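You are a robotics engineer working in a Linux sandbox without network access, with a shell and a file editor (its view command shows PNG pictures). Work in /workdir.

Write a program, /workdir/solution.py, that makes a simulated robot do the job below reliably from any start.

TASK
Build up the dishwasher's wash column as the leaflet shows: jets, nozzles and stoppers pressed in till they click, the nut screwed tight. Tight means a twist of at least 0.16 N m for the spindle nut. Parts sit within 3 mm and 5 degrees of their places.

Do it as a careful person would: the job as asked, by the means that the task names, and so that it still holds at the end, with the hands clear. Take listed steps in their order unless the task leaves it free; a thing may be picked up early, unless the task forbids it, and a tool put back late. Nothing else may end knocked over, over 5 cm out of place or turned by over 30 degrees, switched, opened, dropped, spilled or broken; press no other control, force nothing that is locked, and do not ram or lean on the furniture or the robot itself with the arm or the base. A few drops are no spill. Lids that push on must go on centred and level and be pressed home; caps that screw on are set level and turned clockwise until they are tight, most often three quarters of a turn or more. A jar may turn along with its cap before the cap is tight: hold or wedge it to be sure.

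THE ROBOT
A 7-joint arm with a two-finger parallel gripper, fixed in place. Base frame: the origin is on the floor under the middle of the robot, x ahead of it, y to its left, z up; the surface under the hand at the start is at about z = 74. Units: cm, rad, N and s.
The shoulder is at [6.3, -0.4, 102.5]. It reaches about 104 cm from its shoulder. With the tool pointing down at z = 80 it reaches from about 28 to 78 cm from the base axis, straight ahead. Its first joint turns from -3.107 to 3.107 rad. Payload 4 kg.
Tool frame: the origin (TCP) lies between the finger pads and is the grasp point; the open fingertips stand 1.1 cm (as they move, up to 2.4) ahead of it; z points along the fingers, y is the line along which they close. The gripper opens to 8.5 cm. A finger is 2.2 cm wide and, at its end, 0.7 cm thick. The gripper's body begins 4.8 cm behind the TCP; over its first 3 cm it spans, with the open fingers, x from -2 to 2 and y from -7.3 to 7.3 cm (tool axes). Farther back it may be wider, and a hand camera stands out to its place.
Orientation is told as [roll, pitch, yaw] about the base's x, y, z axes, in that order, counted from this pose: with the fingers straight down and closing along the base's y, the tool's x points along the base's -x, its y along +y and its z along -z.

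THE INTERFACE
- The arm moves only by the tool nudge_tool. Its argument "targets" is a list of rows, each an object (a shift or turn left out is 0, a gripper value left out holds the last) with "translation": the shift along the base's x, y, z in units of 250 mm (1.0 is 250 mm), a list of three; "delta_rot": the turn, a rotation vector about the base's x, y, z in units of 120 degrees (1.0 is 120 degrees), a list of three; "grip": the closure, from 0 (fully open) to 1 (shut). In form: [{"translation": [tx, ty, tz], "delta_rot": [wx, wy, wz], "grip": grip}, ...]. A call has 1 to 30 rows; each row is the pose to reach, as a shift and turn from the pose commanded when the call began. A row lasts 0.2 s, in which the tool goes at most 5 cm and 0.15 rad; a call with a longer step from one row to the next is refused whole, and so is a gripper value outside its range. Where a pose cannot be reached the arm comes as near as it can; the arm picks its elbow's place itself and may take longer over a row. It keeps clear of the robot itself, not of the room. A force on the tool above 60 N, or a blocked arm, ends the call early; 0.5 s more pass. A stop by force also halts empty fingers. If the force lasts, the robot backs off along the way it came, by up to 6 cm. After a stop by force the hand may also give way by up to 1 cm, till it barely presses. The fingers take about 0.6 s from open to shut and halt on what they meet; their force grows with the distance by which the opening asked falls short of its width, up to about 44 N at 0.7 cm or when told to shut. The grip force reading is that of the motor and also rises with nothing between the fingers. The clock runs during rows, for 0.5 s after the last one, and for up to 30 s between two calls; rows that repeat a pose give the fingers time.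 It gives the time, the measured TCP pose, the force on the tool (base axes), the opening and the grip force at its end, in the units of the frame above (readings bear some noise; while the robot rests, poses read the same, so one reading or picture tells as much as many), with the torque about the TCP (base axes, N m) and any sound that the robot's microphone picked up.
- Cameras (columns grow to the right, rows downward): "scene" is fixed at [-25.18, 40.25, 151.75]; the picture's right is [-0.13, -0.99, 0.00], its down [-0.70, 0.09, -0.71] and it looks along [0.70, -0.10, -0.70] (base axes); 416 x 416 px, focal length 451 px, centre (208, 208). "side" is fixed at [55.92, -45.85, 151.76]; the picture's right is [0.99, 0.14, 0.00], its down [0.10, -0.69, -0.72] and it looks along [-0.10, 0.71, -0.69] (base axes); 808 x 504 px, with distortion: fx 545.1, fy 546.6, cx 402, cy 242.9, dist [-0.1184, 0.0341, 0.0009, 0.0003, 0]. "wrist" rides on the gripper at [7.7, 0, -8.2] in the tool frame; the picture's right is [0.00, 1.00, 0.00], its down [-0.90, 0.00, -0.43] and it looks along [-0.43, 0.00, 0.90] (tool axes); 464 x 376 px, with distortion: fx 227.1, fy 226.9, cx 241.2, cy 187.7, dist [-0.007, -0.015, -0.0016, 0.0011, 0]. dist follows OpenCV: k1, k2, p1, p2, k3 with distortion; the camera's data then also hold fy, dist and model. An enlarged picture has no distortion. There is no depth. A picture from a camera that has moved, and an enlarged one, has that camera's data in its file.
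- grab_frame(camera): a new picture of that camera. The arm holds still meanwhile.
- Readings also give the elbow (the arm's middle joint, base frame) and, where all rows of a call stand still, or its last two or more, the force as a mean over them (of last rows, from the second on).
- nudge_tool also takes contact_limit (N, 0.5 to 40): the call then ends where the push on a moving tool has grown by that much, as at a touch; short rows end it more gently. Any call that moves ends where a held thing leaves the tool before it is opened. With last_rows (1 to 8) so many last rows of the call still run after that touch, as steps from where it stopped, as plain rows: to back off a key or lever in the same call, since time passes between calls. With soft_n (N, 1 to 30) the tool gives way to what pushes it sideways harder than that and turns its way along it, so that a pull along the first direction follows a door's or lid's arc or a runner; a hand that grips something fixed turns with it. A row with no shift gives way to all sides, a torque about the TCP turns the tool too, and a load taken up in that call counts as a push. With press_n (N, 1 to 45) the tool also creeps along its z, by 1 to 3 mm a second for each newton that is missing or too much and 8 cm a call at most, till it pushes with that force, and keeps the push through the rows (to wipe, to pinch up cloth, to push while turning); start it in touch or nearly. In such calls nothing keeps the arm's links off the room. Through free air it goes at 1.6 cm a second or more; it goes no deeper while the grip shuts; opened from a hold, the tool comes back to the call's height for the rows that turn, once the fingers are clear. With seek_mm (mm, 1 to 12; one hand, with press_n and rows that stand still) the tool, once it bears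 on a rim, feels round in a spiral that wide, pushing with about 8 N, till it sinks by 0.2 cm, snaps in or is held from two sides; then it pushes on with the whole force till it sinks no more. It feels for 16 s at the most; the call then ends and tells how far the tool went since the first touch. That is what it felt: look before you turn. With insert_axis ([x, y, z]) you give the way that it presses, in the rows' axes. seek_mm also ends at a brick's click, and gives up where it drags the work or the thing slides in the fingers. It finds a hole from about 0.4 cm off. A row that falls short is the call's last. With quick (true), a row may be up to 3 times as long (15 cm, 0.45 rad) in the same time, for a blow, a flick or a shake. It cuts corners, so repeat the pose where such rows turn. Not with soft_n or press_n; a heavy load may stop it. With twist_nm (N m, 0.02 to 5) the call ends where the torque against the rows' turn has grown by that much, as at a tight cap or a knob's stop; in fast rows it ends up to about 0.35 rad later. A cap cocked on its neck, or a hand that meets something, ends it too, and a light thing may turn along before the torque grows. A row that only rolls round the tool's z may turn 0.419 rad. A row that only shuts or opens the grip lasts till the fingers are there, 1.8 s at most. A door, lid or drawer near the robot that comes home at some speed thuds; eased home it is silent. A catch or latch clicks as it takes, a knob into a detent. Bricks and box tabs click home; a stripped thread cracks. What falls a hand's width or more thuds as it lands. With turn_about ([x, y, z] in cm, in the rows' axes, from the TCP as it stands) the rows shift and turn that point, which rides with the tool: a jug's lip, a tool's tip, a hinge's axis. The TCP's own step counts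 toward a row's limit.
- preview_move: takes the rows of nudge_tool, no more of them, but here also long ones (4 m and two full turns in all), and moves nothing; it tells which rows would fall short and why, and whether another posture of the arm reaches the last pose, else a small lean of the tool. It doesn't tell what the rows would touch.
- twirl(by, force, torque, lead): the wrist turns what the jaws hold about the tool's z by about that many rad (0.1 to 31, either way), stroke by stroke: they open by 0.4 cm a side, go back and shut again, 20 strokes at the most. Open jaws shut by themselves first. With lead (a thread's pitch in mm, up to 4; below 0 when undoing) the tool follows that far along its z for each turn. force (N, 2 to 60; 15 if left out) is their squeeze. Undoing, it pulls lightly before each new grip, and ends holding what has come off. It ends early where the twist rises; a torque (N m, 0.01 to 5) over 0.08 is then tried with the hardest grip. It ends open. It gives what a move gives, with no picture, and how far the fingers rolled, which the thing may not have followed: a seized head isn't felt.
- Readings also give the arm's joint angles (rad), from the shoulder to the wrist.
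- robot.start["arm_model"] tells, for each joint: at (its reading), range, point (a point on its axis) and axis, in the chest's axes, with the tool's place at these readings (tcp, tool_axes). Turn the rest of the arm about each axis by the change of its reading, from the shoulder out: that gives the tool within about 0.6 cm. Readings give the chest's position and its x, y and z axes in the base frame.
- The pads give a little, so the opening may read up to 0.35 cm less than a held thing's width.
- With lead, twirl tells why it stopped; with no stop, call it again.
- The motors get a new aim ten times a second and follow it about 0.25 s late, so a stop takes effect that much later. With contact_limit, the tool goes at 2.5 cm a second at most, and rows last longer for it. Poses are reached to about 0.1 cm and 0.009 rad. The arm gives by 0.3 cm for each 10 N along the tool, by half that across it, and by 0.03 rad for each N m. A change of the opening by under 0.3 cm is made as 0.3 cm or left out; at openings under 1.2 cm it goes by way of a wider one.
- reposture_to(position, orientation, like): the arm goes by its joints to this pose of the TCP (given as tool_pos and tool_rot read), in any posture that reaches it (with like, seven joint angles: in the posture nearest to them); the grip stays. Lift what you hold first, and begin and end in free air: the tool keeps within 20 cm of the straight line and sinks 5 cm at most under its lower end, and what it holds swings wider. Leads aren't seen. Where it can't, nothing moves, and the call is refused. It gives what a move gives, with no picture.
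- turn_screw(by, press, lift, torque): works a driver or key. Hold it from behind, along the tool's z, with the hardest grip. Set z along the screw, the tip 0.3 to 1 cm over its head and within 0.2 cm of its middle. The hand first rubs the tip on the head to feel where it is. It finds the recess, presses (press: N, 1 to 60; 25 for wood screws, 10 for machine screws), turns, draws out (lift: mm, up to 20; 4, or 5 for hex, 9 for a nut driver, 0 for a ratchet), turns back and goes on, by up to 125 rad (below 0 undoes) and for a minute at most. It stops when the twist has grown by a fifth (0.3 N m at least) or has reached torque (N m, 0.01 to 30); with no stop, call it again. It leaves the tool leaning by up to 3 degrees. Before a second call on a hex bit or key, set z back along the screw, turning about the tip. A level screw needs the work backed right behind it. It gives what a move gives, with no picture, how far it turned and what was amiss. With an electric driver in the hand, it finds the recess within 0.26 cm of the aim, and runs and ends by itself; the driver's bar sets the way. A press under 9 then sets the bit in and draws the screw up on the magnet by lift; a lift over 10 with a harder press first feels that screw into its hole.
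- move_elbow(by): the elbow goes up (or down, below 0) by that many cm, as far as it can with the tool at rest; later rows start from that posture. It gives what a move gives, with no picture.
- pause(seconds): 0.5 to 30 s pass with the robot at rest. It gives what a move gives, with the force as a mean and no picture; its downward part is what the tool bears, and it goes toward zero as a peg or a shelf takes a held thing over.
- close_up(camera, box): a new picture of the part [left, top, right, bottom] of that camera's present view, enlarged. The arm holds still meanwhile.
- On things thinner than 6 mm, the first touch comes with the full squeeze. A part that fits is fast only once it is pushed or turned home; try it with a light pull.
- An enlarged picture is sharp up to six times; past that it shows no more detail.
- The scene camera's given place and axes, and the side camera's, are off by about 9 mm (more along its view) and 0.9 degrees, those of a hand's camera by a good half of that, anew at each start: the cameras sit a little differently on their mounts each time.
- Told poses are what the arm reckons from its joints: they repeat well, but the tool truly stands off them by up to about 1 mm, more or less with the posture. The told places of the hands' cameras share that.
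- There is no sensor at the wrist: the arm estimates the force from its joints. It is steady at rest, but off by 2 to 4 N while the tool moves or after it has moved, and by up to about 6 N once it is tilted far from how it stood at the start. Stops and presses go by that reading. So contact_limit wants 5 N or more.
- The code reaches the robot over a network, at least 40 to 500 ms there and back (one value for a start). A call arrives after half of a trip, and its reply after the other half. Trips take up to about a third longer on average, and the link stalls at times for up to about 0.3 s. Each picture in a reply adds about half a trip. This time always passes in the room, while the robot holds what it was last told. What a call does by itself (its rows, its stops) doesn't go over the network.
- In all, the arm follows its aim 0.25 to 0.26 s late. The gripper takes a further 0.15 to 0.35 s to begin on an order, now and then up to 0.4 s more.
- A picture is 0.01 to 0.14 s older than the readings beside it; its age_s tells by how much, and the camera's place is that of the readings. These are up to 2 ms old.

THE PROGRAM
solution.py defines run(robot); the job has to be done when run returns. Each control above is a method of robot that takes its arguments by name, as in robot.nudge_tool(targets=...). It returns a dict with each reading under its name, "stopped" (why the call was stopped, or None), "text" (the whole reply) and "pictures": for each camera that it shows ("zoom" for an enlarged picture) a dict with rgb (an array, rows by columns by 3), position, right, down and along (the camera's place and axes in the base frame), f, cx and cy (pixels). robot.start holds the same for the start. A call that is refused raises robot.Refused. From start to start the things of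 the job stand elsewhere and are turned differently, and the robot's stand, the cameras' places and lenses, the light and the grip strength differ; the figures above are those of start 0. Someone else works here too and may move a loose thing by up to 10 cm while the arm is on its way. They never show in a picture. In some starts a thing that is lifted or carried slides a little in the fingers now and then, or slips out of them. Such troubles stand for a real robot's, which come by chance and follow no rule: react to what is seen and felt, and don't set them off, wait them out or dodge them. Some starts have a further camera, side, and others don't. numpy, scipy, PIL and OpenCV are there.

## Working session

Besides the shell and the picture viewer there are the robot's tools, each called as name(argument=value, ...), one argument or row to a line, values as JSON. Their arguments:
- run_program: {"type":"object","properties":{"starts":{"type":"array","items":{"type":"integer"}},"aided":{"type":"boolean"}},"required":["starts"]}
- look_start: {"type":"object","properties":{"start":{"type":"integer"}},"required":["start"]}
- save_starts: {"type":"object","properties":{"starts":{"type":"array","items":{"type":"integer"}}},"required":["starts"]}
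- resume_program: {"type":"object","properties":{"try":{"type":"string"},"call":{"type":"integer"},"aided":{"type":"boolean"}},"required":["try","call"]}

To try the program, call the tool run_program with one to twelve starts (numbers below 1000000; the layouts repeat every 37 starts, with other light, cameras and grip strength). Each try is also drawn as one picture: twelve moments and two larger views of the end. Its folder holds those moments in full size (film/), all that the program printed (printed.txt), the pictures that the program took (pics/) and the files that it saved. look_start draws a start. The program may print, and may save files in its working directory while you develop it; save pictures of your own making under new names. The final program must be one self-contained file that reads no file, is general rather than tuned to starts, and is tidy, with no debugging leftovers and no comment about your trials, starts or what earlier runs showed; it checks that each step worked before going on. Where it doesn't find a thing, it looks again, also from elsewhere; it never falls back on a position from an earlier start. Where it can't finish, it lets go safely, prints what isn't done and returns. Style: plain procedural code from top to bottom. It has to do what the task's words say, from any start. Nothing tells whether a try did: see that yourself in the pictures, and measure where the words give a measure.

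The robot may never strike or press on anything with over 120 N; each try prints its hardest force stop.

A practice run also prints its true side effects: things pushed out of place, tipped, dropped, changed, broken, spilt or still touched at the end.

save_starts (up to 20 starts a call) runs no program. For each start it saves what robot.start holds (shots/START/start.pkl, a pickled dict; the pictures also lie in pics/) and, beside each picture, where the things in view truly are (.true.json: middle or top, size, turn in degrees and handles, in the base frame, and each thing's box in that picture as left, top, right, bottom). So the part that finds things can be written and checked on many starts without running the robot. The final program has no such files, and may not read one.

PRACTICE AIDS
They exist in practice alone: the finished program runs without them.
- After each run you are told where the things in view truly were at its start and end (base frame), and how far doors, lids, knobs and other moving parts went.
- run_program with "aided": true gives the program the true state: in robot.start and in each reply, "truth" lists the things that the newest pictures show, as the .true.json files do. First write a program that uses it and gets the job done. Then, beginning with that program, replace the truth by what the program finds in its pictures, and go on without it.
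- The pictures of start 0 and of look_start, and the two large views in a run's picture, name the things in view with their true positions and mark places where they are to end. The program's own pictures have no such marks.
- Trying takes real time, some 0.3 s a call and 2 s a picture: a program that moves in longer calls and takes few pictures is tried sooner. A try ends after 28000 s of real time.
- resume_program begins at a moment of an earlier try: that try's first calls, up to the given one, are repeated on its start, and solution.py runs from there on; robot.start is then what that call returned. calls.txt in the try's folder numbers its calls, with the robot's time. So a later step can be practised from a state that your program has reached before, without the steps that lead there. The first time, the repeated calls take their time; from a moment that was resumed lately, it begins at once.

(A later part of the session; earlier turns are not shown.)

run_program(
  starts=[8,15,16,17,18,19,38,39,44,47,41,46],
)

```text
start 8: the program ran to its end; ended at 1710 s after 1064 calls; force stops 0; side effects: none; picture: runs/031_start8/film.png
truly, at the start (base frame, cm): wash column middle [42.7, 30.8, 81.1], turned 145.0 degrees; filter cup middle [41.7, 56.6, 76.1], turned -45.0 degrees; filter cup middle [66.6, 29.9, 76.1], turned -78.0 degrees; drain bung middle [71.6, 21.1, 76.2], turned 149.0 degrees; slip ring middle [26.6, 41.7, 74.8], turned -115.0 degrees; slip ring middle [51.6, 14.2, 74.8], turned -45.0 degrees; spacer bush middle [33.2, 48.1, 75.2], turned -45.0 degrees; wash arm middle [24.4, 58.3, 76.5], turned 45.0 degrees; rinse arm middle [69.6, 13.1, 76.2], turned 45.0 degrees; wash jet middle [8.0, 45.9, 74.8], turned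 -65.0 degrees; wash jet middle [21.2, 40.0, 75.2], turned 59.0 degrees; wash jet middle [22.3, 64.8, 75.1], turned 136.0 degrees; wash jet middle [17.3, 64.9, 74.8], turned -12.0 degrees; arm stopper middle [30.2, 59.2, 75.4], turned 48.0 degrees; arm stopper middle [37.1, 65.1, 75.4], turned 141.0 degrees; rinse nozzle middle [63.9, 12.2, 75.1], turned 154.0 degrees
truly, at the end (base frame, cm): wash column middle [42.7, 30.8, 81.1], turned 145.0 degrees; filter cup middle [37.0, 33.5, 76.5], turned -67.0 degrees; filter cup middle [47.1, 26.2, 76.5], turned -147.0 degrees; drain bung middle [45.4, 34.6, 76.6], turned -5.0 degrees; slip ring middle [42.7, 30.9, 86.4], turned -54.0 degrees; slip ring middle [42.7, 30.8, 79.4], turned 104.0 degrees; spacer bush middle [42.7, 30.8, 83.2], turned -106.0 degrees; wash arm middle [42.7, 30.8, 81.1], turned 145.0 degrees; rinse arm middle [42.8, 30.8, 85.0], turned -125.0 degrees; wash jet middle [46.9, 27.8, 81.7], turned -127.0 degrees; wash jet middle [38.4, 33.8, 81.7], turned 37.0 degrees; wash jet middle [34.5, 36.5, 81.7], turned 58.0 degrees; wash jet middle [50.9, 25.0, 81.7], turned -116.0 degrees; arm stopper middle [54.5, 22.5, 81.7], turned -7.0 degrees; arm stopper middle [30.8, 39.1, 81.7], turned -104.0 degrees; rinse nozzle middle [46.5, 36.1, 85.6], turned 139.0 degrees

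start 15: the program ran to its end; ended at 1159 s after 779 calls; force stops 0; side effects: none; picture: runs/031_start15/film.png
truly, at the start (base frame, cm): wash column middle [41.9, 23.6, 81.1], turned 120.0 degrees; filter cup middle [41.7, 51.5, 76.1], turned -55.0 degrees; filter cup middle [63.6, 21.8, 76.1], turned -120.0 degrees; drain bung middle [67.9, 15.7, 76.2], turned 173.0 degrees; slip ring middle [25.4, 33.2, 74.8], turned -45.0 degrees; slip ring middle [51.6, 7.1, 74.8], turned -45.0 degrees; spacer bush middle [30.7, 36.1, 75.2], turned 43.0 degrees; wash arm middle [24.4, 51.3, 76.5], turned 45.0 degrees; rinse arm middle [69.6, 6.0, 76.2], turned 45.0 degrees; wash jet middle [23.1, 35.2, 75.2], turned -88.0 degrees; wash jet middle [12.9, 36.8, 74.8], turned 65.0 degrees; wash jet middle [16.0, 56.4, 74.8], turned 87.0 degrees; wash jet middle [32.4, 44.6, 75.2], turned 75.0 degrees; arm stopper middle [34.6, 51.6, 75.6], turned -45.0 degrees; arm stopper middle [27.6, 62.4, 75.0], turned -115.0 degrees; rinse nozzle middle [52.4, 0.3, 75.2], turned 77.0 degrees
truly, at the end (base frame, cm): wash column middle [41.9, 23.6, 81.1], turned 120.0 degrees; filter cup middle [37.8, 28.4, 76.5], turned 164.0 degrees; filter cup middle [44.1, 17.6, 76.5], turned 140.0 degrees; drain bung middle [46.1, 25.9, 76.6], turned -50.0 degrees; slip ring middle [25.4, 33.2, 74.8], turned -45.0 degrees; slip ring middle [41.9, 23.6, 79.4], turned -12.0 degrees; spacer bush middle [41.9, 23.6, 83.2], turned -78.0 degrees; wash arm middle [41.9, 23.6, 81.1], turned -151.0 degrees; rinse arm middle [41.9, 23.6, 85.0], turned -151.0 degrees; wash jet middle [46.4, 26.2, 81.7], turned -143.0 degrees; wash jet middle [37.3, 21.1, 81.7], turned -101.0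 degrees; wash jet middle [33.2, 18.7, 81.7], turned -65.0 degrees; wash jet middle [50.6, 28.5, 81.7], turned -49.0 degrees; arm stopper middle [29.2, 16.5, 81.7], turned 109.0 degrees; arm stopper middle [54.5, 30.7, 81.6], turned 43.0 degrees; rinse nozzle middle [36.2, 20.4, 85.6], turned 56.0 degrees
 1154 777 ENDED Unfinished('the nozzle lies where the hand cannot take it')

start 16: the program ran to its end; ended at 1991 s after 983 calls; force stops 0; side effects: none; picture: runs/031_start16/film.png
truly, at the start (base frame, cm): wash column middle [45.8, 33.4, 81.1], turned -48.0 degrees; filter cup middle [37.5, 56.1, 76.1], turned -172.0 degrees; filter cup middle [63.9, 27.5, 76.1], turned 140.0 degrees; drain bung middle [71.1, 25.8, 76.2], turned 51.0 degrees; slip ring middle [22.5, 38.6, 74.8], turned 144.0 degrees; slip ring middle [51.6, 14.2, 74.8], turned -45.0 degrees; spacer bush middle [33.2, 48.1, 75.2], turned -45.0 degrees; wash arm middle [24.4, 58.3, 76.5], turned 45.0 degrees; rinse arm middle [69.6, 13.1, 76.2], turned 45.0 degrees; wash jet middle [14.4, 41.1, 74.8], turned 135.0 degrees; wash jet middle [19.8, 48.0, 75.2], turned -163.0 degrees; wash jet middle [19.7, 71.0, 74.8], turned 96.0 degrees; wash jet middle [31.9, 52.2, 75.2], turned -128.0 degrees; arm stopper middle [36.7, 63.6, 75.5], turned 45.0 degrees; arm stopper middle [20.7, 64.8, 75.0], turned 17.0 degrees; rinse nozzle middle [58.6, 6.9, 75.1], turned 59.0 degrees
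truly, at the end (base frame, cm): wash column middle [45.8, 33.4, 81.1], turned -48.0 degrees; filter cup middle [50.8, 29.5, 76.5], turned 13.0 degrees; filter cup middle [42.6, 38.9, 76.5], turned -144.0 degrees; drain bung middle [42.3, 30.3, 76.6], turned 99.0 degrees; slip ring middle [45.8, 33.4, 86.4], turned 140.0 degrees; slip ring middle [45.7, 33.4, 79.4], turned 91.0 degrees; spacer bush middle [45.7, 33.4, 83.2], turned -52.0 degrees; wash arm middle [45.7, 33.4, 81.1], turned 132.0 degrees; rinse arm middle [45.7, 33.5, 85.0], turned 42.0 degrees; wash jet middle [39.1, 40.8, 81.7], turned 51.0 degrees; wash jet middle [49.2, 29.5, 81.7], turned 35.0 degrees; wash jet middle [42.3, 37.2, 81.7], turned 40.0 degrees; wash jet middle [52.4, 25.9, 81.7], turned 68.0 degrees; arm stopper middle [55.4, 22.5, 81.7], turned -127.0 degrees; arm stopper middle [36.1, 44.2, 81.7], turned 129.0 degrees; rinse nozzle middle [50.6, 37.8, 85.6], turned 96.0 degrees

start 17: the program ran to its end; ended at 1605 s after 967 calls; force stops 0; side effects: none; picture: runs/031_start17/film.png
truly, at the start (base frame, cm): wash column middle [39.2, 33.6, 81.1], turned 15.0 degrees; filter cup middle [34.2, 54.2, 76.1], turned -158.0 degrees; filter cup middle [57.1, 28.8, 76.1], turned 45.0 degrees; drain bung middle [66.8, 23.2, 76.2], turned -67.0 degrees; slip ring middle [21.6, 48.5, 74.8], turned -134.0 degrees; slip ring middle [44.5, 14.1, 74.8], turned -45.0 degrees; spacer bush middle [25.7, 43.7, 75.2], turned -177.0 degrees; wash arm middle [17.3, 58.3, 76.5], turned 45.0 degrees; rinse arm middle [62.6, 13.1, 76.2], turned 45.0 degrees; wash jet middle [15.2, 42.2, 75.2], turned -135.0 degrees; wash jet middle [7.0, 55.3, 74.8], turned 174.0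 degrees; wash jet middle [19.6, 54.5, 75.2], turned -118.0 degrees; wash jet middle [15.9, 67.5, 74.8], turned 76.0 degrees; arm stopper middle [22.1, 57.5, 75.4], turned -141.0 degrees; arm stopper middle [21.6, 70.0, 75.0], turned -153.0 degrees; rinse nozzle middle [42.3, 10.8, 75.1], turned 45.0 degrees
truly, at the end (base frame, cm): wash column middle [39.2, 33.6, 81.1], turned 15.0 degrees; filter cup middle [33.0, 33.3, 76.5], turned 107.0 degrees; filter cup middle [44.9, 36.2, 76.5], turned -18.0 degrees; drain bung middle [40.3, 29.1, 76.6], turned -42.0 degrees; slip ring middle [39.2, 33.6, 79.4], turned 129.0 degrees; slip ring middle [39.1, 33.6, 86.4], turned -8.0 degrees; spacer bush middle [39.2, 33.6, 83.2], turned -114.0 degrees; wash arm middle [39.2, 33.6, 81.1], turned 15.0 degrees; rinse arm middle [39.1, 33.6, 85.0], turned -75.0 degrees; wash jet middle [48.9, 36.2, 81.7], turned 174.0 degrees; wash jet middle [34.2, 32.2, 81.8], turned -48.0 degrees; wash jet middle [29.5, 31.0, 81.8], turned -58.0 degrees; wash jet middle [44.2, 34.9, 81.7], turned -87.0 degrees; arm stopper middle [53.2, 37.3, 81.7], turned 118.0 degrees; arm stopper middle [25.2, 29.8, 81.7], turned 37.0 degrees; rinse nozzle middle [40.8, 27.3, 85.6], turned -22.0 degrees

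start 18: the program ran to its end; ended at 1751 s after 1006 calls; force stops 0; side effects: none; picture: runs/031_start18/film.png
truly, at the start (base frame, cm): wash column middle [47.2, 38.4, 81.1], turned -50.0 degrees; filter cup middle [39.1, 51.3, 76.1], turned -152.0 degrees; filter cup middle [66.5, 30.6, 76.1], turned -123.0 degrees; drain bung middle [75.1, 25.3, 76.2], turned -173.0 degrees; slip ring middle [25.4, 40.3, 74.8], turned -45.0 degrees; slip ring middle [52.7, 15.4, 74.8], turned 71.0 degrees; spacer bush middle [32.4, 36.6, 74.8], turned -145.0 degrees; wash arm middle [24.4, 58.3, 76.5], turned 45.0 degrees; rinse arm middle [74.7, 13.0, 76.0], turned 45.0 degrees; wash jet middle [12.1, 40.9, 74.8], turned 114.0 degrees; wash jet middle [16.2, 37.1, 74.8], turned -53.0 degrees; wash jet middle [40.2, 60.0, 75.2], turned -105.0 degrees; wash jet middle [18.4, 62.3, 74.8], turned 54.0 degrees; arm stopper middle [19.5, 67.6, 75.0], turned 172.0 degrees; arm stopper middle [37.5, 57.0, 75.4], turned -60.0 degrees; rinse nozzle middle [74.2, 4.2, 74.7], turned -155.0 degrees
truly, at the end (base frame, cm): wash column middle [47.2, 38.4, 81.1], turned -50.0 degrees; filter cup middle [44.2, 44.0, 76.5], turned -42.0 degrees; filter cup middle [52.1, 34.5, 76.5], turned -146.0 degrees; drain bung middle [43.7, 35.3, 76.6], turned 111.0 degrees; slip ring middle [47.2, 38.4, 86.4], turned -65.0 degrees; slip ring middle [47.2, 38.4, 79.4], turned 54.0 degrees; spacer bush middle [47.3, 38.4, 83.2], turned -126.0 degrees; wash arm middle [47.3, 38.4, 81.1], turned 130.0 degrees; rinse arm middle [47.2, 38.4, 85.0], turned 41.0 degrees; wash jet middle [43.9, 42.4, 81.7], turned -134.0 degrees; wash jet middle [40.9, 46.1, 81.7],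 turned 21.0 degrees; wash jet middle [53.6, 30.7, 81.7], turned -172.0 degrees; wash jet middle [50.6, 34.4, 81.8], turned 32.0 degrees; arm stopper middle [38.0, 49.6, 81.7], turned -112.0 degrees; arm stopper middle [56.5, 27.3, 81.7], turned -150.0 degrees; rinse nozzle middle [37.3, 30.0, 85.5], turned 141.0 degrees

start 19: the program ran to its end; ended at 1928 s after 992 calls; force stops 0; side effects: none; picture: runs/031_start19/film.png
truly, at the start (base frame, cm): wash column middle [49.5, -23.0, 81.1], turned -90.0 degrees; filter cup middle [57.5, -5.1, 76.1], turned 161.0 degrees; filter cup middle [59.5, -41.5, 76.1], turned -90.0 degrees; drain bung middle [56.5, -47.2, 76.2], turned -58.0 degrees; slip ring middle [36.5, -4.5, 74.8], turned -90.0 degrees; slip ring middle [33.5, -41.2, 74.8], turned 39.0 degrees; spacer bush middle [39.2, -21.2, 74.8], turned 135.0 degrees; wash arm middle [48.5, 9.0, 76.5], turned 0.0 degrees; rinse arm middle [48.5, -55.0, 76.2], turned 0.0 degrees; wash jet middle [45.6, 16.7, 74.8], turned -120.0 degrees; wash jet middle [33.0, 2.4, 75.2], turned -140.0 degrees; wash jet middle [60.6, -0.7, 75.2], turned 138.0 degrees; wash jet middle [58.5, 17.4, 74.8], turned 175.0 degrees; arm stopper middle [52.4, -1.5, 75.4], turned -86.0 degrees; arm stopper middle [62.0, 4.4, 75.4], turned 49.0 degrees; rinse nozzle middle [30.0, -50.1, 74.7], turned -175.0 degrees
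truly, at the end (base frame, cm): wash column middle [49.5, -23.0, 81.1], turned -90.0 degrees; filter cup middle [50.7, -29.3, 76.5], turned 21.0 degrees; filter cup middle [50.7, -16.7, 76.5], turned -130.0 degrees; drain bung middle [44.8, -23.0, 76.6], turned -19.0 degrees; slip ring middle [49.5, -23.0, 86.4], turned -72.0 degrees; slip ring middle [49.5, -23.0, 79.4], turned -1.0 degrees; spacer bush middle [49.5, -23.0, 83.2], turned 61.0 degrees; wash arm middle [49.5, -23.0, 81.1], turned -90.0 degrees; rinse arm middle [49.5, -23.0, 85.0], turned 180.0 degrees; wash jet middle [49.5, -28.2, 81.7], turned 103.0 degrees; wash jet middle [49.4, -13.0, 81.8], turned 43.0 degrees; wash jet middle [49.5, -33.0, 81.7], turned -132.0 degrees; wash jet middle [49.4, -17.8, 81.7], turned -11.0 degrees; arm stopper middle [49.6, -37.5, 81.7], turned 160.0 degrees; arm stopper middle [49.4, -8.5, 81.7], turned -36.0 degrees; rinse nozzle middle [62.5, -23.1, 85.5], turned -150.0 degrees

start 38: the program ran to its end; ended at 1106 s after 790 calls; force stops 0; side effects: wash jet0 is still touched; picture: runs/031_start38/film.png
truly, at the start (base frame, cm): wash column middle [47.3, 18.9, 81.1], turned -126.0 degrees; filter cup middle [48.5, 47.7, 76.1], turned 87.0 degrees; filter cup middle [74.7, 20.6, 76.1], turned -180.0 degrees; drain bung middle [74.1, 10.8, 76.2], turned -72.0 degrees; slip ring middle [29.0, 29.7, 74.8], turned -45.0 degrees; slip ring middle [61.4, 5.1, 74.8], turned 122.0 degrees; spacer bush middle [31.6, 35.0, 75.2], turned -93.0 degrees; wash arm middle [27.9, 47.7, 76.5], turned 45.0 degrees; rinse arm middle [78.1, 2.8, 76.1], turned -136.0 degrees; wash jet middle [21.3, 32.1, 75.2], turned 23.0 degrees; wash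 jet middle [19.3, 28.7, 74.8], turned 170.0 degrees; wash jet middle [26.3, 60.9, 74.8], turned 164.0 degrees; wash jet middle [30.1, 57.4, 74.8], turned -27.0 degrees; arm stopper middle [38.2, 48.1, 75.6], turned -45.0 degrees; arm stopper middle [39.2, 53.0, 75.4], turned -35.0 degrees; rinse nozzle middle [60.3, -3.8, 75.1], turned 139.0 degrees
truly, at the end (base frame, cm): wash column middle [47.3, 18.9, 81.1], turned -126.0 degrees; filter cup middle [51.9, 23.1, 76.5], turned -4.0 degrees; filter cup middle [44.7, 13.3, 76.5], turned -71.0 degrees; drain bung middle [43.5, 21.6, 76.6], turned -178.0 degrees; slip ring middle [29.0, 29.7, 74.8], turned -45.0 degrees; slip ring middle [47.3, 18.8, 79.4], turned 178.0 degrees; spacer bush middle [31.4, 34.9, 75.2], turned -97.0 degrees; wash arm middle [47.3, 18.8, 81.1], turned 28.0 degrees; rinse arm middle [78.1, 2.8, 76.1], turned -136.0 degrees; wash jet middle [51.9, 21.4, 84.0], turned -111.0 degrees; wash jet middle [56.2, 23.5, 81.7], turned 103.0 degrees; wash jet middle [35.2, 34.8, 75.2], turned 24.0 degrees; wash jet middle [51.9, 21.2, 81.7], turned -68.0 degrees; arm stopper middle [60.1, 25.6, 81.6], turned -127.0 degrees; arm stopper middle [34.5, 12.1, 81.7], turned 178.0 degrees; rinse nozzle middle [60.0, -3.8, 75.1], turned -179.0 degrees
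^^^^^^^^^^^^^^^
  File "solution.py", line 1878, in g
    if after: after(r, *a, **k)
              ~~~~~^^^^^^^^^^^^
  File "solution.py", line 1889, in _act
    if state['calls'] > state.get('limit', 9999): state['limit'] = 99999; raise KeyError('too many calls')
                                                                          ^^^^^^^^^^^^^^^^^^^^^^^^^^^^^^^^
KeyError: 'too many calls'

start 39: the program ran to its end; ended at 1005 s after 584 calls; force stops 0; side effects: none; picture: runs/031_start39/film.png
truly, at the start (base frame, cm): wash column middle [50.6, 39.4, 81.1], turned 58.0 degrees; filter cup middle [41.5, 53.5, 76.1], turned -12.0 degrees; filter cup middle [67.0, 30.6, 76.1], turned 43.0 degrees; drain bung middle [74.7, 28.5, 76.2], turned -89.0 degrees; slip ring middle [32.7, 51.7, 74.8], turned 144.0 degrees; slip ring middle [66.2, 11.8, 74.8], turned -63.0 degrees; spacer bush middle [40.5, 45.7, 74.8], turned 153.0 degrees; wash arm middle [27.9, 61.9, 76.5], turned 45.0 degrees; rinse arm middle [73.2, 16.6, 76.2], turned 45.0 degrees; wash jet middle [24.9, 45.0, 75.2], turned 67.0 degrees; wash jet middle [18.2, 44.8, 74.8], turned -88.0 degrees; wash jet middle [17.1, 68.4, 74.8], turned -135.0 degrees; wash jet middle [26.8, 67.9, 74.8], turned 5.0 degrees; arm stopper middle [27.4, 73.7, 75.0], turned 105.0 degrees; arm stopper middle [41.7, 65.8, 75.6], turned -45.0 degrees; rinse nozzle middle [64.3, 14.5, 75.1], turned -85.0 degrees
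truly, at the end (base frame, cm): wash column middle [50.6, 39.4, 81.1], turned 58.0 degrees; filter cup middle [53.0, 45.4, 76.5], turned -77.0 degrees; filter cup middle [46.2, 34.8, 76.5], turned -90.0 degrees; drain bung middle [54.5, 36.9, 76.6], turned 38.0 degrees; slip ring middle [50.7, 39.5, 79.4], turned 44.0 degrees; slip ring middle [66.2, 11.8, 74.8], turned -63.0 degrees; spacer bush middle [40.5, 45.7, 74.8], turned 153.0 degrees; wash arm middle [50.7, 39.5, 81.1], turned 58.0 degrees; rinse arm middle [73.2, 16.6, 76.2], turned 45.0 degrees; wash jet middle [24.9, 45.0, 75.2], turned 66.0 degrees; wash jet middle [18.2, 44.8, 74.8], turned -88.0 degrees; wash jet middle [17.1, 68.4, 74.8], turned -135.0 degrees; wash jet middle [26.8, 67.9, 74.8], turned 5.0 degrees; arm stopper middle [30.0, 47.4, 75.4], turned 137.0 degrees; arm stopper middle [42.9, 27.2, 81.6], turned -152.0 degrees; rinse nozzle middle [64.3, 14.5, 75.1], turned -85.0 degrees
ows, **options)
  File "solution.py", line 1878, in g
    if after: after(r, *a, **k)
              ~~~~~^^^^^^^^^^^^
  File "solution.py", line 1889, in _act
    if state['calls'] > state.get('limit', 9999): state['limit'] = 99999; raise KeyError('too many calls')
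                                                                          ^^^^^^^^^^^^^^^^^^^^^^^^^^^^^^^^
KeyError: 'too many calls'

start 44: the program ran to its end; ended at 1727 s after 1055 calls; force stops 0; side effects: none; picture: runs/031_start44/film.png
truly, at the start (base frame, cm): wash column middle [51.0, 30.4, 81.1], turned -38.0 degrees; filter cup middle [45.4, 51.7, 76.1], turned 155.0 degrees; filter cup middle [73.2, 30.0, 76.1], turned -107.0 degrees; drain bung middle [76.4, 22.7, 76.2], turned -45.0 degrees; slip ring middle [31.9, 36.4, 74.8], turned 134.0 degrees; slip ring middle [55.7, 7.7, 74.8], turned -98.0 degrees; spacer bush middle [42.6, 41.0, 74.8], turned 103.0 degrees; wash arm middle [27.9, 54.8, 76.5], turned 45.0 degrees; rinse arm middle [73.2, 9.6, 76.2], turned 45.0 degrees; wash jet middle [29.5, 49.4, 75.5], turned 145.0 degrees; wash jet middle [16.6, 50.7, 74.8], turned 11.0 degrees; wash jet middle [34.1, 46.6, 75.2], turned 36.0 degrees; wash jet middle [30.9, 65.3, 74.8], turned -54.0 degrees; arm stopper middle [34.8, 55.5, 75.4], turned 77.0 degrees; arm stopper middle [41.7, 58.7, 75.6], turned -45.0 degrees; rinse nozzle middle [62.0, 11.8, 75.1], turned 177.0 degrees
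truly, at the end (base frame, cm): wash column middle [51.0, 30.5, 81.1], turned -38.0 degrees; filter cup middle [56.6, 27.5, 76.5], turned 174.0 degrees; filter cup middle [47.0, 35.3, 76.5], turned -158.0 degrees; drain bung middle [48.1, 26.7, 76.6], turned -12.0 degrees; slip ring middle [51.0, 30.4, 79.4], turned 26.0 degrees; slip ring middle [51.0, 30.4, 86.4], turned -81.0 degrees; spacer bush middle [51.0, 30.5, 83.2], turned -71.0 degrees; wash arm middle [51.0, 30.5, 81.1], turned -38.0 degrees; rinse arm middle [51.0, 30.4, 85.0], turned 51.0 degrees; wash jet middle [43.2, 36.7, 81.7], turned 55.0 degrees; wash jet middle [55.1, 27.2, 81.7], turned -120.0 degrees; wash jet middle [58.9, 24.3, 81.7], turned -110.0 degrees; wash jet middle [47.0, 33.7, 81.7], turned -98.0 degrees; arm stopper middle [62.4, 21.5, 81.7], turned -37.0 degrees; arm stopper middle [39.7, 39.5, 81.7], turned 171.0 degrees; rinse nozzle middle [42.9, 20.3, 85.5], turned 58.0 degrees

start 47: the program ran to its end; ended at 1606 s after 858 calls; force stops 0; side effects: none; picture: runs/031_start47/film.png
truly, at the start (base frame, cm): wash column middle [53.3, 28.2, 81.1], turned 12.0 degrees; filter cup middle [52.3, 53.0, 76.1], turned -45.0 degrees; filter cup middle [74.2, 23.9, 76.1], turned -113.0 degrees; drain bung middle [80.5, 21.8, 76.2], turned 156.0 degrees; slip ring middle [37.6, 34.9, 74.8], turned 4.0 degrees; slip ring middle [60.7, 9.8, 74.8], turned 15.0 degrees; spacer bush middle [46.0, 46.3, 75.2], turned -70.0 degrees; wash arm middle [35.0, 54.8, 76.5], turned 45.0 degrees; rinse arm middle [80.3, 9.5, 76.2], turned 45.0 degrees; wash jet middle [37.1, 41.7, 75.2], turned 147.0 degrees; wash jet middle [24.6, 37.8, 74.8], turned 152.0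 degrees; wash jet middle [34.2, 65.0, 74.8], turned -63.0 degrees; wash jet middle [41.7, 51.6, 75.7], turned -45.0 degrees; arm stopper middle [28.6, 62.0, 75.0], turned 53.0 degrees; arm stopper middle [48.8, 58.7, 75.6], turned -45.0 degrees; rinse nozzle middle [67.3, 16.0, 75.1], turned -38.0 degrees
truly, at the end (base frame, cm): wash column middle [53.3, 28.2, 81.1], turned 12.0 degrees; filter cup middle [59.2, 30.8, 76.5], turned 96.0 degrees; filter cup middle [47.1, 28.0, 76.5], turned -176.0 degrees; drain bung middle [54.2, 23.5, 76.6], turned -66.0 degrees; slip ring middle [53.4, 28.2, 86.4], turned -42.0 degrees; slip ring middle [53.4, 28.2, 79.4], turned 32.0 degrees; spacer bush middle [53.3, 28.2, 83.2], turned -50.0 degrees; wash arm middle [53.3, 28.2, 81.1], turned 12.0 degrees; rinse arm middle [53.4, 28.2, 85.0], turned -78.0 degrees; wash jet middle [63.1, 30.2, 81.7], turned -111.0 degrees; wash jet middle [43.6, 26.1, 81.7], turned 122.0 degrees; wash jet middle [58.4, 29.2, 81.7], turned 136.0 degrees; wash jet middle [48.3, 27.1, 81.7], turned -162.0 degrees; arm stopper middle [39.1, 25.2, 81.7], turned -25.0 degrees; arm stopper middle [67.5, 31.1, 81.7], turned 11.0 degrees; rinse nozzle middle [56.1, 15.5, 85.6], turned -51.0 degrees

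start 41: the program ran to its end; ended at 1017 s after 649 calls; force stops 0; side effects: wash jet1 is still touched; picture: runs/031_start41/film.png
truly, at the start (base frame, cm): wash column middle [42.2, 37.5, 81.1], turned -62.0 degrees; filter cup middle [33.7, 56.2, 76.1], turned -2.0 degrees; filter cup middle [64.0, 36.1, 76.1], turned 50.0 degrees; drain bung middle [69.3, 29.7, 76.2], turned -45.0 degrees; slip ring middle [20.1, 41.4, 74.8], turned 154.0 degrees; slip ring middle [54.1, 18.6, 74.8], turned -111.0 degrees; spacer bush middle [29.7, 51.6, 75.2], turned -45.0 degrees; wash arm middle [30.9, 72.0, 76.4], turned 43.0 degrees; rinse arm middle [66.1, 16.6, 76.2], turned 45.0 degrees; wash jet middle [10.0, 64.2, 74.8], turned -47.0 degrees; wash jet middle [13.6, 49.7, 75.2], turned 83.0 degrees; wash jet middle [17.3, 69.4, 74.8], turned 73.0 degrees; wash jet middle [21.3, 71.4, 74.8], turned -179.0 degrees; arm stopper middle [12.5, 67.8, 75.0], turned 97.0 degrees; arm stopper middle [34.6, 65.8, 75.6], turned -45.0 degrees; rinse nozzle middle [52.7, 8.8, 75.1], turned 120.0 degrees
truly, at the end (base frame, cm): wash column middle [42.2, 37.5, 81.1], turned -62.0 degrees; filter cup middle [40.4, 43.7, 76.5], turned 77.0 degrees; filter cup middle [46.2, 32.7, 76.5], turned -94.0 degrees; drain bung middle [38.0, 35.4, 76.6], turned -138.0 degrees; slip ring middle [20.1, 41.4, 74.8], turned 154.0 degrees; slip ring middle [42.2, 37.4, 79.4], turned 104.0 degrees; spacer bush middle [29.7, 51.6, 75.2], turned -45.0 degrees; wash arm middle [42.2, 37.4, 81.1], turned -120.0 degrees; rinse arm middle [66.1, 16.6, 76.2], turned 45.0 degrees; wash jet middle [47.2, 46.1, 81.7], turned 150.0 degrees; wash jet middle [50.0,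 18.8, 78.2], turned 113.0 degrees; wash jet middle [44.8, 41.9, 81.8], turned 148.0 degrees; wash jet middle [21.3, 71.4, 74.8], turned -179.0 degrees; arm stopper middle [49.4, 50.0, 81.7], turned 82.0 degrees; arm stopper middle [35.0, 24.9, 81.7], turned 75.0 degrees; rinse nozzle middle [52.5, 9.2, 75.1], turned 113.0 degrees
ows, **options)
  File "solution.py", line 1878, in g
    if after: after(r, *a, **k)
              ~~~~~^^^^^^^^^^^^
  File "solution.py", line 1889, in _act
    if state['calls'] > state.get('limit', 9999): state['limit'] = 99999; raise KeyError('too many calls')
                                                                          ^^^^^^^^^^^^^^^^^^^^^^^^^^^^^^^^
KeyError: 'too many calls'

start 46: the program ran to its end; ended at 1665 s after 1077 calls; force stops 0; side effects: none; picture: runs/031_start46/film.png
truly, at the start (base frame, cm): wash column middle [40.9, 28.8, 81.1], turned -86.0 degrees; filter cup middle [33.5, 49.6, 76.1], turned -140.0 degrees; filter cup middle [64.3, 28.6, 76.1], turned 12.0 degrees; drain bung middle [63.9, 18.8, 76.2], turned 54.0 degrees; slip ring middle [19.0, 35.6, 74.8], turned 167.0 degrees; slip ring middle [52.5, 11.2, 74.8], turned -50.0 degrees; spacer bush middle [24.2, 41.0, 75.2], turned -25.0 degrees; wash arm middle [20.9, 54.8, 76.5], turned 45.0 degrees; rinse arm middle [66.1, 9.5, 76.2], turned 45.0 degrees; wash jet middle [10.3, 51.8, 75.1], turned 122.0 degrees; wash jet middle [14.3, 31.2, 74.8], turned -81.0 degrees; wash jet middle [31.1, 54.9, 75.7], turned 148.0 degrees; wash jet middle [25.4, 53.7, 75.2], turned 109.0 degrees; arm stopper middle [18.1, 65.5, 75.0], turned 40.0 degrees; arm stopper middle [22.3, 68.7, 75.0], turned 50.0 degrees; rinse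 nozzle middle [52.9, 0.3, 75.1], turned -167.0 degrees
truly, at the end (base frame, cm): wash column middle [40.9, 28.9, 81.1], turned -86.0 degrees; filter cup middle [42.5, 22.7, 76.5], turned -71.0 degrees; filter cup middle [41.6, 35.2, 76.5], turned 19.0 degrees; drain bung middle [36.1, 28.6, 76.6], turned 122.0 degrees; slip ring middle [40.9, 28.8, 86.4], turned 131.0 degrees; slip ring middle [40.8, 28.9, 79.4], turned -122.0 degrees; spacer bush middle [40.9, 28.9, 83.2], turned -4.0 degrees; wash arm middle [40.8, 28.9, 81.1], turned 94.0 degrees; rinse arm middle [40.8, 28.8, 85.0], turned 5.0 degrees; wash jet middle [41.2, 23.7, 81.7], turned 10.0 degrees; wash jet middle [41.6, 18.9, 81.7], turned -65.0 degrees; wash jet middle [40.5, 34.1, 81.7], turned -165.0 degrees; wash jet middle [40.1, 38.9, 81.7], turned 137.0 degrees; arm stopper middle [39.7, 43.4, 81.7], turned 19.0 degrees; arm stopper middle [42.0, 14.4, 81.7], turned -151.0 degrees; rinse nozzle middle [34.4, 28.3, 85.5], turned 82.0 degrees
```

```bash
cd /workdir/runs; tail -25 031_start15/out.txt | cut -c1-190; echo; tac 031_start39/out.txt | awk '{print} /MOUNT/{exit}' | tac | grep -v "^ *File\|^  *\^\|~~~" | cut -c1-180 | head -75
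```

```text
 1079 724   > search
 1079 724   plan nozzle PARK [52.3   0.57 75.18] tilt 98 lean 20 0 head 122 w 2.27 2.71 cost 1.33 0.14 short  
 1090 730     fit refit_loose nozzle share 0.88 d [ 0.04 -0.04  0.14] turn [ 0. -0.  0.] #176
 1096 734    rise 0.25
 1099 737    taken w 2.25 held [-0.24 -0.3   1.88] lean -90 [0.84, 0.84, 0.86] #176
 1099 737   > park
 1113 748   identify nozzle [64.37  2.84 75.4 ] share 0.91 [64.35  2.85 75.2 ] [ 0.9  -0.44  0.  ] #178
 1113 748   > search
 1113 748   plan nozzle seat [64.35  2.85 75.08] tilt 90 lean -5 85 head -29 w 1.40 2.80 cost 0.90 0.85 short 0 
 1120 752     fit refit_loose nozzle share 0.95 d [ 0.01 -0.06  0.09] turn [ 0.  0. -0.] #179
 1126 755    rise 0.02
 1129 759     held d [ 0.06  0.   -0.22] y -0.01 0 [0.65, 0.8] #180
 1130 760    taken w 1.40 held [-1.32  0.    1.93] lean 85 [0.86, 0.65, 0.8] #180
 1130 760   seat [6.5 0.  0. ] lean 85 head -104 short 0.00
 1138 765     held d [-0.02  0.    0.02] y -0.00 0 [0.81, 0.81] #181
 1138 766     arm rinse arm share 1.00 d [ 0.06  0.03 -0.  ] dyaw 0.98 off 0.24 #182
 1145 771    .slide_in 6 p [36.1, 22.32, 86.98] F [1.0, 0.7, 2.9] w 1.40 30.90 stop stopped in row 9: the force on the tool changed by 
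 1146 772     bear 86.98 [36.16 22.35 86.93] [0.4, 0.7, 8.3]
 1149 773     bear 86.71 [35.65 22.09 86.65] [1.7, 1.8, 9.2]
 1149 773    fed h 0.00 sag 0.44 
 1150 774    .press  p [35.59, 22.09, 86.09] F [3.4, 0.7, 14.3] w 1.40 30.90 stop  snap
 1150 774    press True [ 0.    0.03 -0.56] [3.4, 0.7, 14.3]
 1154 777 MOUNT nozzle
 1154 777   > search
 1154 777 ENDED Unfinished('the nozzle lies where the hand cannot take it')

  524 321 MOUNT stopper
  524 321   > search
  524 321   plan stopper PARK [27.4  73.65 74.8 ] tilt 179 lean 30 -26 head -44 w 2.00 3.40 cost 1.13 1.84 short  
  534 324     fit refit_loose stopper share 0.77 d [-0.05 -0.04  0.26] turn [0. 0. 0.] #112
  542 328    rise 0.04
  546 332    taken w 2.01 held [-0.48  0.    1.57] lean -150 [0.91, 0.89, 0.89] #112
  546 332   > park
  564 344   identify stopper [32.05 48.03 75.82] share 0.86 [31.52 48.78 75.63] [-0.01  0.02 -1.  ] #114
  564 344   > search
  564 344   plan stopper PARK [31.52 48.78 75.21] tilt 179 lean 0 45 head 73 w 2.00 3.40 cost 0.38 2.67 short  
  579 349     fit refit_loose stopper share 0.72 d [ 0.02 -0.06  0.25] turn [-0. -0. -0.] #115
  585 352    rise 0.04
  590 356    taken w 2.04 held [-0.    0.    1.37] lean 179 [0.91, 0.89, 0.89] #115
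  590 356   > park
  608 369   identify stopper [30.78 46.79 75.87] share 0.80 [29.83 47.11 75.59] [ 0.02 -0.   -1.  ] #117
  608 369   > search
  608 369   plan stopper PARK [29.83 47.11 75.21] tilt 179 lean 0 45 head -78 w 2.00 3.40 cost 0.37 2.34 short  
  621 374     fit refit_loose stopper share 0.71 d [-0.1   0.06  0.2 ] turn [0. 0. 0.] #118
  628 377    rise 0.02
  631 380    taken w 2.04 held [0.01 0.   1.34] lean 179 [0.91, 0.89, 0.89] #118
  631 380   > park
  654 394   identify stopper [30.85 46.78 75.88] share 0.76 [30.04 47.4  75.57] [ 0.02  0.   -1.  ] #120
  654 394   > search
  654 394   plan stopper PARK [30.04 47.4  75.2 ] tilt 179 lean 0 45 head -63 w 2.00 3.40 cost 0.38 2.35 short  
  668 399     fit refit_loose stopper share 0.73 d [-0.09  0.03  0.32] turn [-0.  0. -0.] #121
  675 403    rise 0.01
  679 406    taken w 2.01 held [-0.01  0.    1.37] lean 180 [0.91, 0.89, 0.89] #121
  679 406   > park
  700 419   identify stopper [30.76 46.76 75.84] share 0.80 [30.07 47.37 75.53] [ 0.03  0.   -1.  ] #123
  700 419   > search
  700 419   plan stopper PARK [30.07 47.37 75.21] tilt 178 lean 0 45 head -63 w 2.00 3.40 cost 0.37 2.34 short  
  714 424     fit refit_loose stopper share 0.73 d [-0.1  -0.    0.29] turn [-0.  0. -0.] #124
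  719 427    rise 0.02
  726 432    taken w 2.01 held [-0.03  0.    1.35] lean 179 [0.91, 0.89, 0.89] #124
  726 432   > park
  748 445   identify stopper [30.79 46.84 75.87] share 0.77 [30.1  47.33 75.58] [ 0.02 -0.01 -1.  ] #126
  748 445   > search
  748 445   plan stopper PARK [30.1  47.33 75.21] tilt 179 lean 0 45 head -78 w 2.00 3.40 cost 0.37 2.34 short  
  762 450     fit refit_loose stopper share 0.71 d [-0.11  0.03  0.23] turn [0. 0. 0.] #127
  772 456    rise 0.00
  775 459    taken w 2.01 held [-0.02  0.    1.42] lean 179 [0.91, 0.89, 0.89] #127
  775 459   > park
  799 473   identify stopper [30.77 46.81 75.81] share 0.75 [30.12 47.33 75.56] [ 0.02 -0.   -1.  ] #129
  799 473   > search
  799 473   plan stopper PARK [30.12 47.33 75.21] tilt 179 lean 0 45 head -63 w 2.00 3.40 cost 0.37 2.34 short  
  812 478     fit refit_loose stopper share 0.73 d [-0.1   0.03  0.28] turn [-0.  0. -0.] #130
  822 484    rise 0.02
  825 487    taken w 2.01 held [0.04 0.   1.39] lean 178 [0.91, 0.89, 0.89] #130
  825 487   > park
  848 500   identify stopper [30.82 46.79 75.89] share 0.80 [30.08 47.39 75.6 ] [ 0.02 -0.01 -1.  ] #132
  848 500   > search
  848 500   plan stopper PARK [30.08 47.39 75.21] tilt 179 lean 0 45 head -78 w 2.00 3.40 cost 0.37 2.34 short  
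  862 505     fit refit_loose stopper share 0.75 d [-0.05  0.03  0.25] turn [ 0.  0. -0.] #133
  870 509    rise 0.02
  874 512    taken w 2.01 held [0.04 0.   1.36] lean 179 [0.91, 0.89, 0.89] #133
  874 512   > park
  897 526   identify stopper [30.76 46.77 75.92] share 0.82 [29.98 47.25 75.54] [ 0.02  0.   -1.  ] #135
  897 526   > search
  897 526   plan stopper PARK [29.98 47.25 75.21] tilt 179 lean 0 45 head -48 w 2.00 3.40 cost 0.37 2.34 short  
  910 531     fit refit_loose stopper share 0.73 d [-0.08 -0.04  0.29] turn [-0.  0. -0.] #136
  915 534    rise 0.00
  920 538    taken w 2.01 held [0.03 0.   1.39] lean 179 [0.91, 0.89, 0.89] #136
  920 538   > park
  941 551   identify stopper [30.77 46.77 75.87] share 0.77 [30.1  47.38 75.56] [ 0.02 -0.   -1.  ] #138
  941 551   > search
  941 551   plan stopper PARK [30.1  47.38 75.2 ] tilt 179 lean 0 45 head -63 w 2.00 3.40 cost 0.38 2.35 short  
  955 556     fit refit_loose stopper share 0.70 d [-0.07  0.04  0.33] turn [-0.  0. -0.] #139
  960 559    rise 0.04
  968 565    taken w 2.01 held [-0.02  0.    1.43] lean 179 [0.91, 0.89, 0.89] #139
  968 565   > park
  990 578   identify stopper [30.77 46.79 75.78] share 0.79 [29.92 47.32 75.61] [ 0.02 -0.   -1.  ] #141
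  990 578   > search
  990 578   plan stopper PARK [29.92 47.32 75.21] tilt 179 lean 0 45 head -78 w 2.00 3.40 cost 0.37 2.34 short  
 1004 582 ENDED Traceback (most recent call last):
    experiment(robot)
```

```bash
cd /workdir/runs; for s in 38 41; do tac 031_start$s/out.txt | awk '{print} /MOUNT/{exit}' | tac | grep -v "^ *File\|^  *\^\|~~~\|held d\|  > search\|rise" | cut -c1-170 | head -62; echo; done
```

```text
  756 527 MOUNT jet
  756 527   plan jet PARK [21.37 32.19 75.21] tilt 89 lean -15 -10 head -8 w 1.97 2.77 cost 1.63 0.30 short  
  766 532     fit refit_loose jet share 0.88 d [ 0.1  -0.25  0.02] turn [ 0. -0. -1.] #143
  774 538    taken w 1.92 held [0.3  0.26 2.07] lean -104 [0.93, 0.95, 0.95] #143
  774 538   > park
  791 550   identify jet [39.21 40.74 75.32] share 0.91 [38.91 40.63 75.36] [-0.03  1.    0.01] #145
  791 550   plan jet seat [38.91 40.63 75.21] tilt 89 lean -5 84 head 40 w 1.60 3.00 cost 0.90 0.32 short 0 
  797 553     fit refit_loose jet share 0.90 d [-0.04 -0.01  0.05] turn [-0. -0. -0.] #146
  807 561    taken w 1.56 held [-1.29  0.    1.83] lean 85 [0.95, 0.9, 0.9] #147
  807 561   seat [10.  0.  0.] lean 85 head -81 short 0.00
  819 568     arm wash arm share 0.35 d [-0.  0. -0.] dyaw 0.01 off -26.41 #149
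  822 571     arm wash arm share 0.81 d [ 0.   -0.05 -0.  ] dyaw -179.88 off -26.31 #150
  822 571 !! SETBACK in sight_hole the wash arm has turned [ 39.19  26.7  104.01] w 1.56 [1.131, 0.463, -0.105, 1.635, 0.801, 1.522, -2.243] #151
  822 571   > regain
  824 572   seat [-5.2  0.   0. ] lean 85 head 89 short 0.00
  837 578     arm wash arm share 0.45 d [-0.   -0.01 -0.  ] dyaw -0.44 off -26.75 #152
  840 581     arm wash arm share 0.80 d [-0.   -0.05 -0.  ] dyaw 0.12 off -26.19 #153
  840 581 !! SETBACK in sight_hole the wash arm has turned [ 47.96   7.69 104.01] w 1.56 [-0.496, 0.475, -0.213, 1.63, -0.698, 1.435, 2.157] #154
  840 581   > regain
  842 582   seat [-5.2  0.   0. ] lean 85 head 89 short 0.00
  846 586     arm wash arm share 0.40 d [ 0.01  0.   -0.  ] dyaw -0.55 off -26.74 #155
  849 589     arm wash arm share 0.79 d [ 0.   -0.04 -0.  ] dyaw 0.02 off -26.16 #156
  849 589 !! SETBACK in sight_hole the wash arm has turned [ 47.97   7.68 104.  ] w 1.56 [-0.482, 0.469, -0.195, 1.63, -0.703, 1.436, 2.157] #157
  849 589   > regain
  851 590   > park
  866 601   identify jet [60.85  8.39 75.36] share 0.97 [61.    8.31 75.37] [ 0.94 -0.34 -0.  ] #158
  866 601   plan jet seat [61.    8.31 75.2 ] tilt 90 lean -5 85 head -28 w 1.60 3.00 cost 0.84 0.52 short 0 
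  869 604     fit refit_loose jet share 0.94 d [-0.06  0.02  0.07] turn [0. 0. 0.] #159
  881 614    taken w 1.56 held [-1.17  0.    1.91] lean 85 [0.96, 0.88, 0.88] #160
  881 614   seat [-5.2  0.   0. ] lean 85 head 89 short 0.00
  892 621     arm wash arm share 0.46 d [ 0.01 -0.   -0.  ] dyaw -0.64 off -26.81 #162
  896 624     arm wash arm share 0.79 d [-0.01 -0.05 -0.  ] dyaw -0.01 off -26.18 #163
  896 624 !! SETBACK in sight_hole the wash arm has turned [ 47.88   7.7  104.05] w 1.56 [-0.401, 0.468, -0.079, 1.627, -0.738, 1.48, 2.197] #164
  896 624   > regain
  898 625   seat [-5.2  0.   0. ] lean 85 head 89 short 0.00
  901 629     arm wash arm share 0.49 d [0.01 0.   0.  ] dyaw -0.58 off -26.76 #165
  904 632     arm wash arm share 0.79 d [-0.01 -0.02 -0.  ] dyaw 0.02 off -26.16 #166
  904 632 !! SETBACK in sight_hole the wash arm has turned [ 47.94   7.69 104.03] w 1.56 [-0.4, 0.464, -0.072, 1.632, -0.742, 1.477, 2.203] #167
  904 632   > regain
  906 633   seat [-5.2  0.   0. ] lean 85 head 89 short 0.00
  911 637     arm wash arm share 0.45 d [-0. -0.  0.] dyaw -0.56 off -26.72 #168
  915 640     arm wash arm share 0.77 d [ 0.01 -0.02  0.  ] dyaw -0.07 off -26.23 #169
  915 640 !! SETBACK in sight_hole the wash arm has turned [ 47.93   7.73 104.05] w 1.56 [-0.382, 0.468, -0.052, 1.623, -0.742, 1.489, 2.199] #170
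  915 640   > regain
  917 641   > park
  932 652   identify jet [60.77  8.4  75.35] share 0.97 [60.92  8.36 75.32] [ 0.94 -0.34 -0.  ] #171
  932 652   plan jet seat [60.92  8.36 75.2 ] tilt 90 lean -10 80 head -28 w 1.60 3.00 cost 1.03 0.37 short 0 
  935 655     fit refit_loose jet share 0.92 d [-0.04  0.01  0.05] turn [ 0.  0. -0.] #172
  947 666    taken w 1.56 held [-1.17  0.    1.96] lean 80 [0.95, 0.85, 0.86] #173
  947 666   seat [-5.2  0.   0. ] lean 80 head 89 short 0.00
  960 673     arm wash arm share 0.35 d [-0. -0.  0.] dyaw 0.56 off -25.67 #175
  964 676     arm wash arm share 0.79 d [-0.02 -0.04 -0.  ] dyaw 0.02 off -26.21 #176
  964 676 !! SETBACK in sight_hole the wash arm has turned [ 47.97   7.67 104.04] w 1.56 [-0.197, 0.466, 0.223, 1.634, -0.827, 1.566, 2.285] #177
  964 676   > regain
  966 677   seat [-5.2  0.   0. ] lean 80 head 89 short 0.00
  970 681     arm wash arm share 0.37 d [ 0.   -0.01 -0.  ] dyaw -0.79 off -27.00 #178
  973 684     arm wash arm share 0.79 d [-0.03 -0.02 -0.  ] dyaw 0.03 off -26.18 #179
  973 684 !! SETBACK in sight_hole the wash arm has turned [ 47.87   7.71 103.94] w 1.56 [-0.204, 0.466, 0.215, 1.639, -0.827, 1.562, 2.281] #180
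  973 684   > regain
  975 685   seat [-5.2  0.   0. ] lean 80 head 89 short 0.00
  979 689     arm wash arm share 0.41 d [ 0.01 -0.   -0.  ] dyaw -0.55 off -26.73 #181
  982 692     arm wash arm share 0.78 d [ 0.01 -0.08 -0.01] dyaw -0.01 off -26.19 #182

  641 386 MOUNT jet
  641 386   plan jet seat [17.26 69.53 74.79] tilt 90 lean -5 85 head -109 w 1.60 2.40 cost 1.12 0.30 short 0 SWING -30
  641 386   > swing
  646 389     arm wash arm share 0.90 d [-0.06  0.1  -0.01] dyaw -0.77 off -29.09 #118
  668 399     arm wash arm share 0.91 d [ 0.03  0.04 -0.  ] dyaw 179.67 off -58.65 #119
  668 399   plan jet seat [17.26 69.53 74.79] tilt 90 lean -5 85 head -109 w 1.60 2.40 cost 1.12 0.30 short 0 
  674 402     fit refit_loose jet share 0.94 d [ 0.01 -0.02  0.07] turn [ 0.  0. -0.] #120
  690 413    taken w 1.59 held [-1.16  0.    1.97] lean 85 [0.94, 0.96, 0.95] #121
  690 413   seat [5.2 0.  0. ] lean 85 head -80 short 0.00
  699 419     arm wash arm share 0.93 d [ 0.01  0.02 -0.  ] dyaw 1.64 off -57.00 #123
  705 423    .slide_in 6 p [43.0, 42.66, 83.22] F [-0.9, 0.0, 1.3] w 1.59 39.30 stop stopped in row 8: the force on the tool changed by 
  706 424     bear 83.20 [43.07 42.68 83.19] [-1.5, -0.5, 4.1]
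  710 425     bear 82.70 [43.25 43.21 82.69] [-1.8, 0.2, 2.4]
  710 425    fed h -0.03 sag 0.26 
  717 431    press False [ 0.05 -0.07 -0.37] [-8.0, -5.9, 37.9]
  722 434   > press_with_fingertips
  726 437     arm wash arm share 0.86 d [-0.04  0.04 -0.01] dyaw 179.69 off -57.31 #124
  730 440     arm wash arm share 0.74 d [-0.07  0.07  0.02] dyaw -0.03 off -57.34 #125
  730 441     fit sits jet share 0.07 d [ 0.02  0.03 -0.08] turn [-1.  1. -0.] #126
  730 441     fit sits jet share 0.15 d [ 0.21  0.09 -0.83] turn [-5. -2. -0.] #126
  734 444     fit sits jet share 0.27 d [-0.01 -0.04  0.11] turn [ 1. -0. -0.] #127
  734 444     fit sits jet share 0.26 d [ 0.25  0.03 -0.13] turn [-1.  3. -0.] #127
  734 444    sits False
  744 452   identify jet [45.67 43.58 75.09] share 0.15 [44.18 43.47 76.56] [0.99 0.03 0.16] #131
  748 456   identify jet [48.47 48.38 75.09] share 0.10 [47.86 47.26 79.1 ] [-0.17  0.18  0.97] #133
  752 460   identify jet [45.67 43.58 75.09] share 0.17 [45.88 42.64 81.71] [ 0.18  0.14 -0.97] #135
  758 464   identify jet [48.47 48.38 75.09] share 0.10 [49.03 47.76 78.31] [-0.39 -0.9  -0.17] #137
  763 468   identify jet [39.69 33.07 81.69] share 0.14 [41.4  32.87 81.29] [ 0.04  0.04 -1.  ] #139
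  763 468   plan jet PARK [13.53 49.77 75.2 ] tilt 89 lean 0 0 head -88 w 1.60 3.00 cost 0.04 0.33 short  
  769 471     fit refit_loose jet share 0.92 d [ 0.03 -0.02  0.12] turn [ 0.  0. -0.] #140
  784 482    taken w 1.57 held [-0.54  0.    1.65] lean 90 [0.95, 0.92, 0.92] #140
  784 482   > park
  802 493   identify jet [50.04 18.8  75.53] share 0.95 [50.14 18.81 75.39] [ 0.92  0.39 -0.  ] #142
  802 493   plan jet seat [50.14 18.81 75.19] tilt 90 lean -5 85 head -0 w 1.60 3.00 cost 0.84 0.29 short 0 
  805 496     fit refit_loose jet share 0.90 d [-0.07  0.01  0.09] turn [-0.  0. -0.] #143
  815 503    taken w 1.57 held [-1.25  0.    1.84] lean 85 [0.92, 0.94, 0.94] #144
  815 503   seat [-5.2  0.   0. ] lean 85 head -80 short 0.00
  824 509     arm wash arm share 0.40 d [-0. -0.  0.] dyaw -4.85 off -62.18 #146
  828 512     arm wash arm share 0.86 d [-0.05  0.06 -0.01] dyaw 0.07 off -57.27 #147
  828 512 !! SETBACK in sight_hole the wash arm has turned [ 31.96  41.83 103.99] w 1.57 [1.566, 0.565, 0.136, 1.454, 0.747, 1.449, -2.058] #148
  828 512   > regain
  830 513   seat [-5.2  0.   0. ] lean 85 head -80 short 0.00
  834 517     arm wash arm share 0.36 d [-0.01  0.   -0.  ] dyaw 1.00 off -56.27 #149
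  838 520     arm wash arm share 0.86 d [-0.07  0.07 -0.01] dyaw 0.01 off -57.26 #150
  838 520 !! SETBACK in sight_hole the wash arm has turned [ 31.86  41.94 104.05] w 1.57 [1.553, 0.569, 0.113, 1.447, 0.756, 1.463, -2.066] #151
  838 520   > regain
  840 521   seat [-5.2  0.   0. ] lean 85 head -80 short 0.00
  844 525     arm wash arm share 0.34 d [-0.    0.01 -0.  ] dyaw 1.00 off -56.26 #152
  848 528     arm wash arm share 0.85 d [-0.04  0.06 -0.01] dyaw 0.00 off -57.25 #153
  848 528 !! SETBACK in sight_hole the wash arm has turned [ 31.89  41.93 104.1 ] w 1.57 [1.555, 0.567, 0.113, 1.45, 0.756, 1.459, -2.068] #154
  848 528   > regain
  851 529   > park
  866 539   identify jet [50.06 18.75 75.36] share 0.95 [50.27 18.84 75.38] [ 0.92  0.39 -0.  ] #155
  866 539   plan jet seat [50.27 18.84 75.19] tilt 90 lean -5 85 head -0 w 1.60 3.00 cost 0.84 0.30 short 0 
  869 542     fit refit_loose jet share 0.90 d [-0.07 -0.    0.09] turn [-0.  0. -0.] #156
  880 550    taken w 1.57 held [-1.25  0.    1.84] lean 85 [0.93, 0.94, 0.94] #157
  880 550   seat [-5.2  0.   0. ] lean 85 head -80 short 0.00
  889 556     arm wash arm share 0.32 d [-0.01  0.   -0.  ] dyaw 0.93 off -56.32 #159
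  894 559     arm wash arm share 0.86 d [-0.04  0.05 -0.01] dyaw -0.05 off -57.31 #160
  894 559 !! SETBACK in sight_hole the wash arm has turned [ 31.92  41.89 104.02] w 1.57 [1.358, 0.579, -0.208, 1.443, 0.888, 1.559, -2.161] #161
  894 559   > regain
  896 560   seat [-5.2  0.   0. ] lean 85 head -80 short 0.00
```

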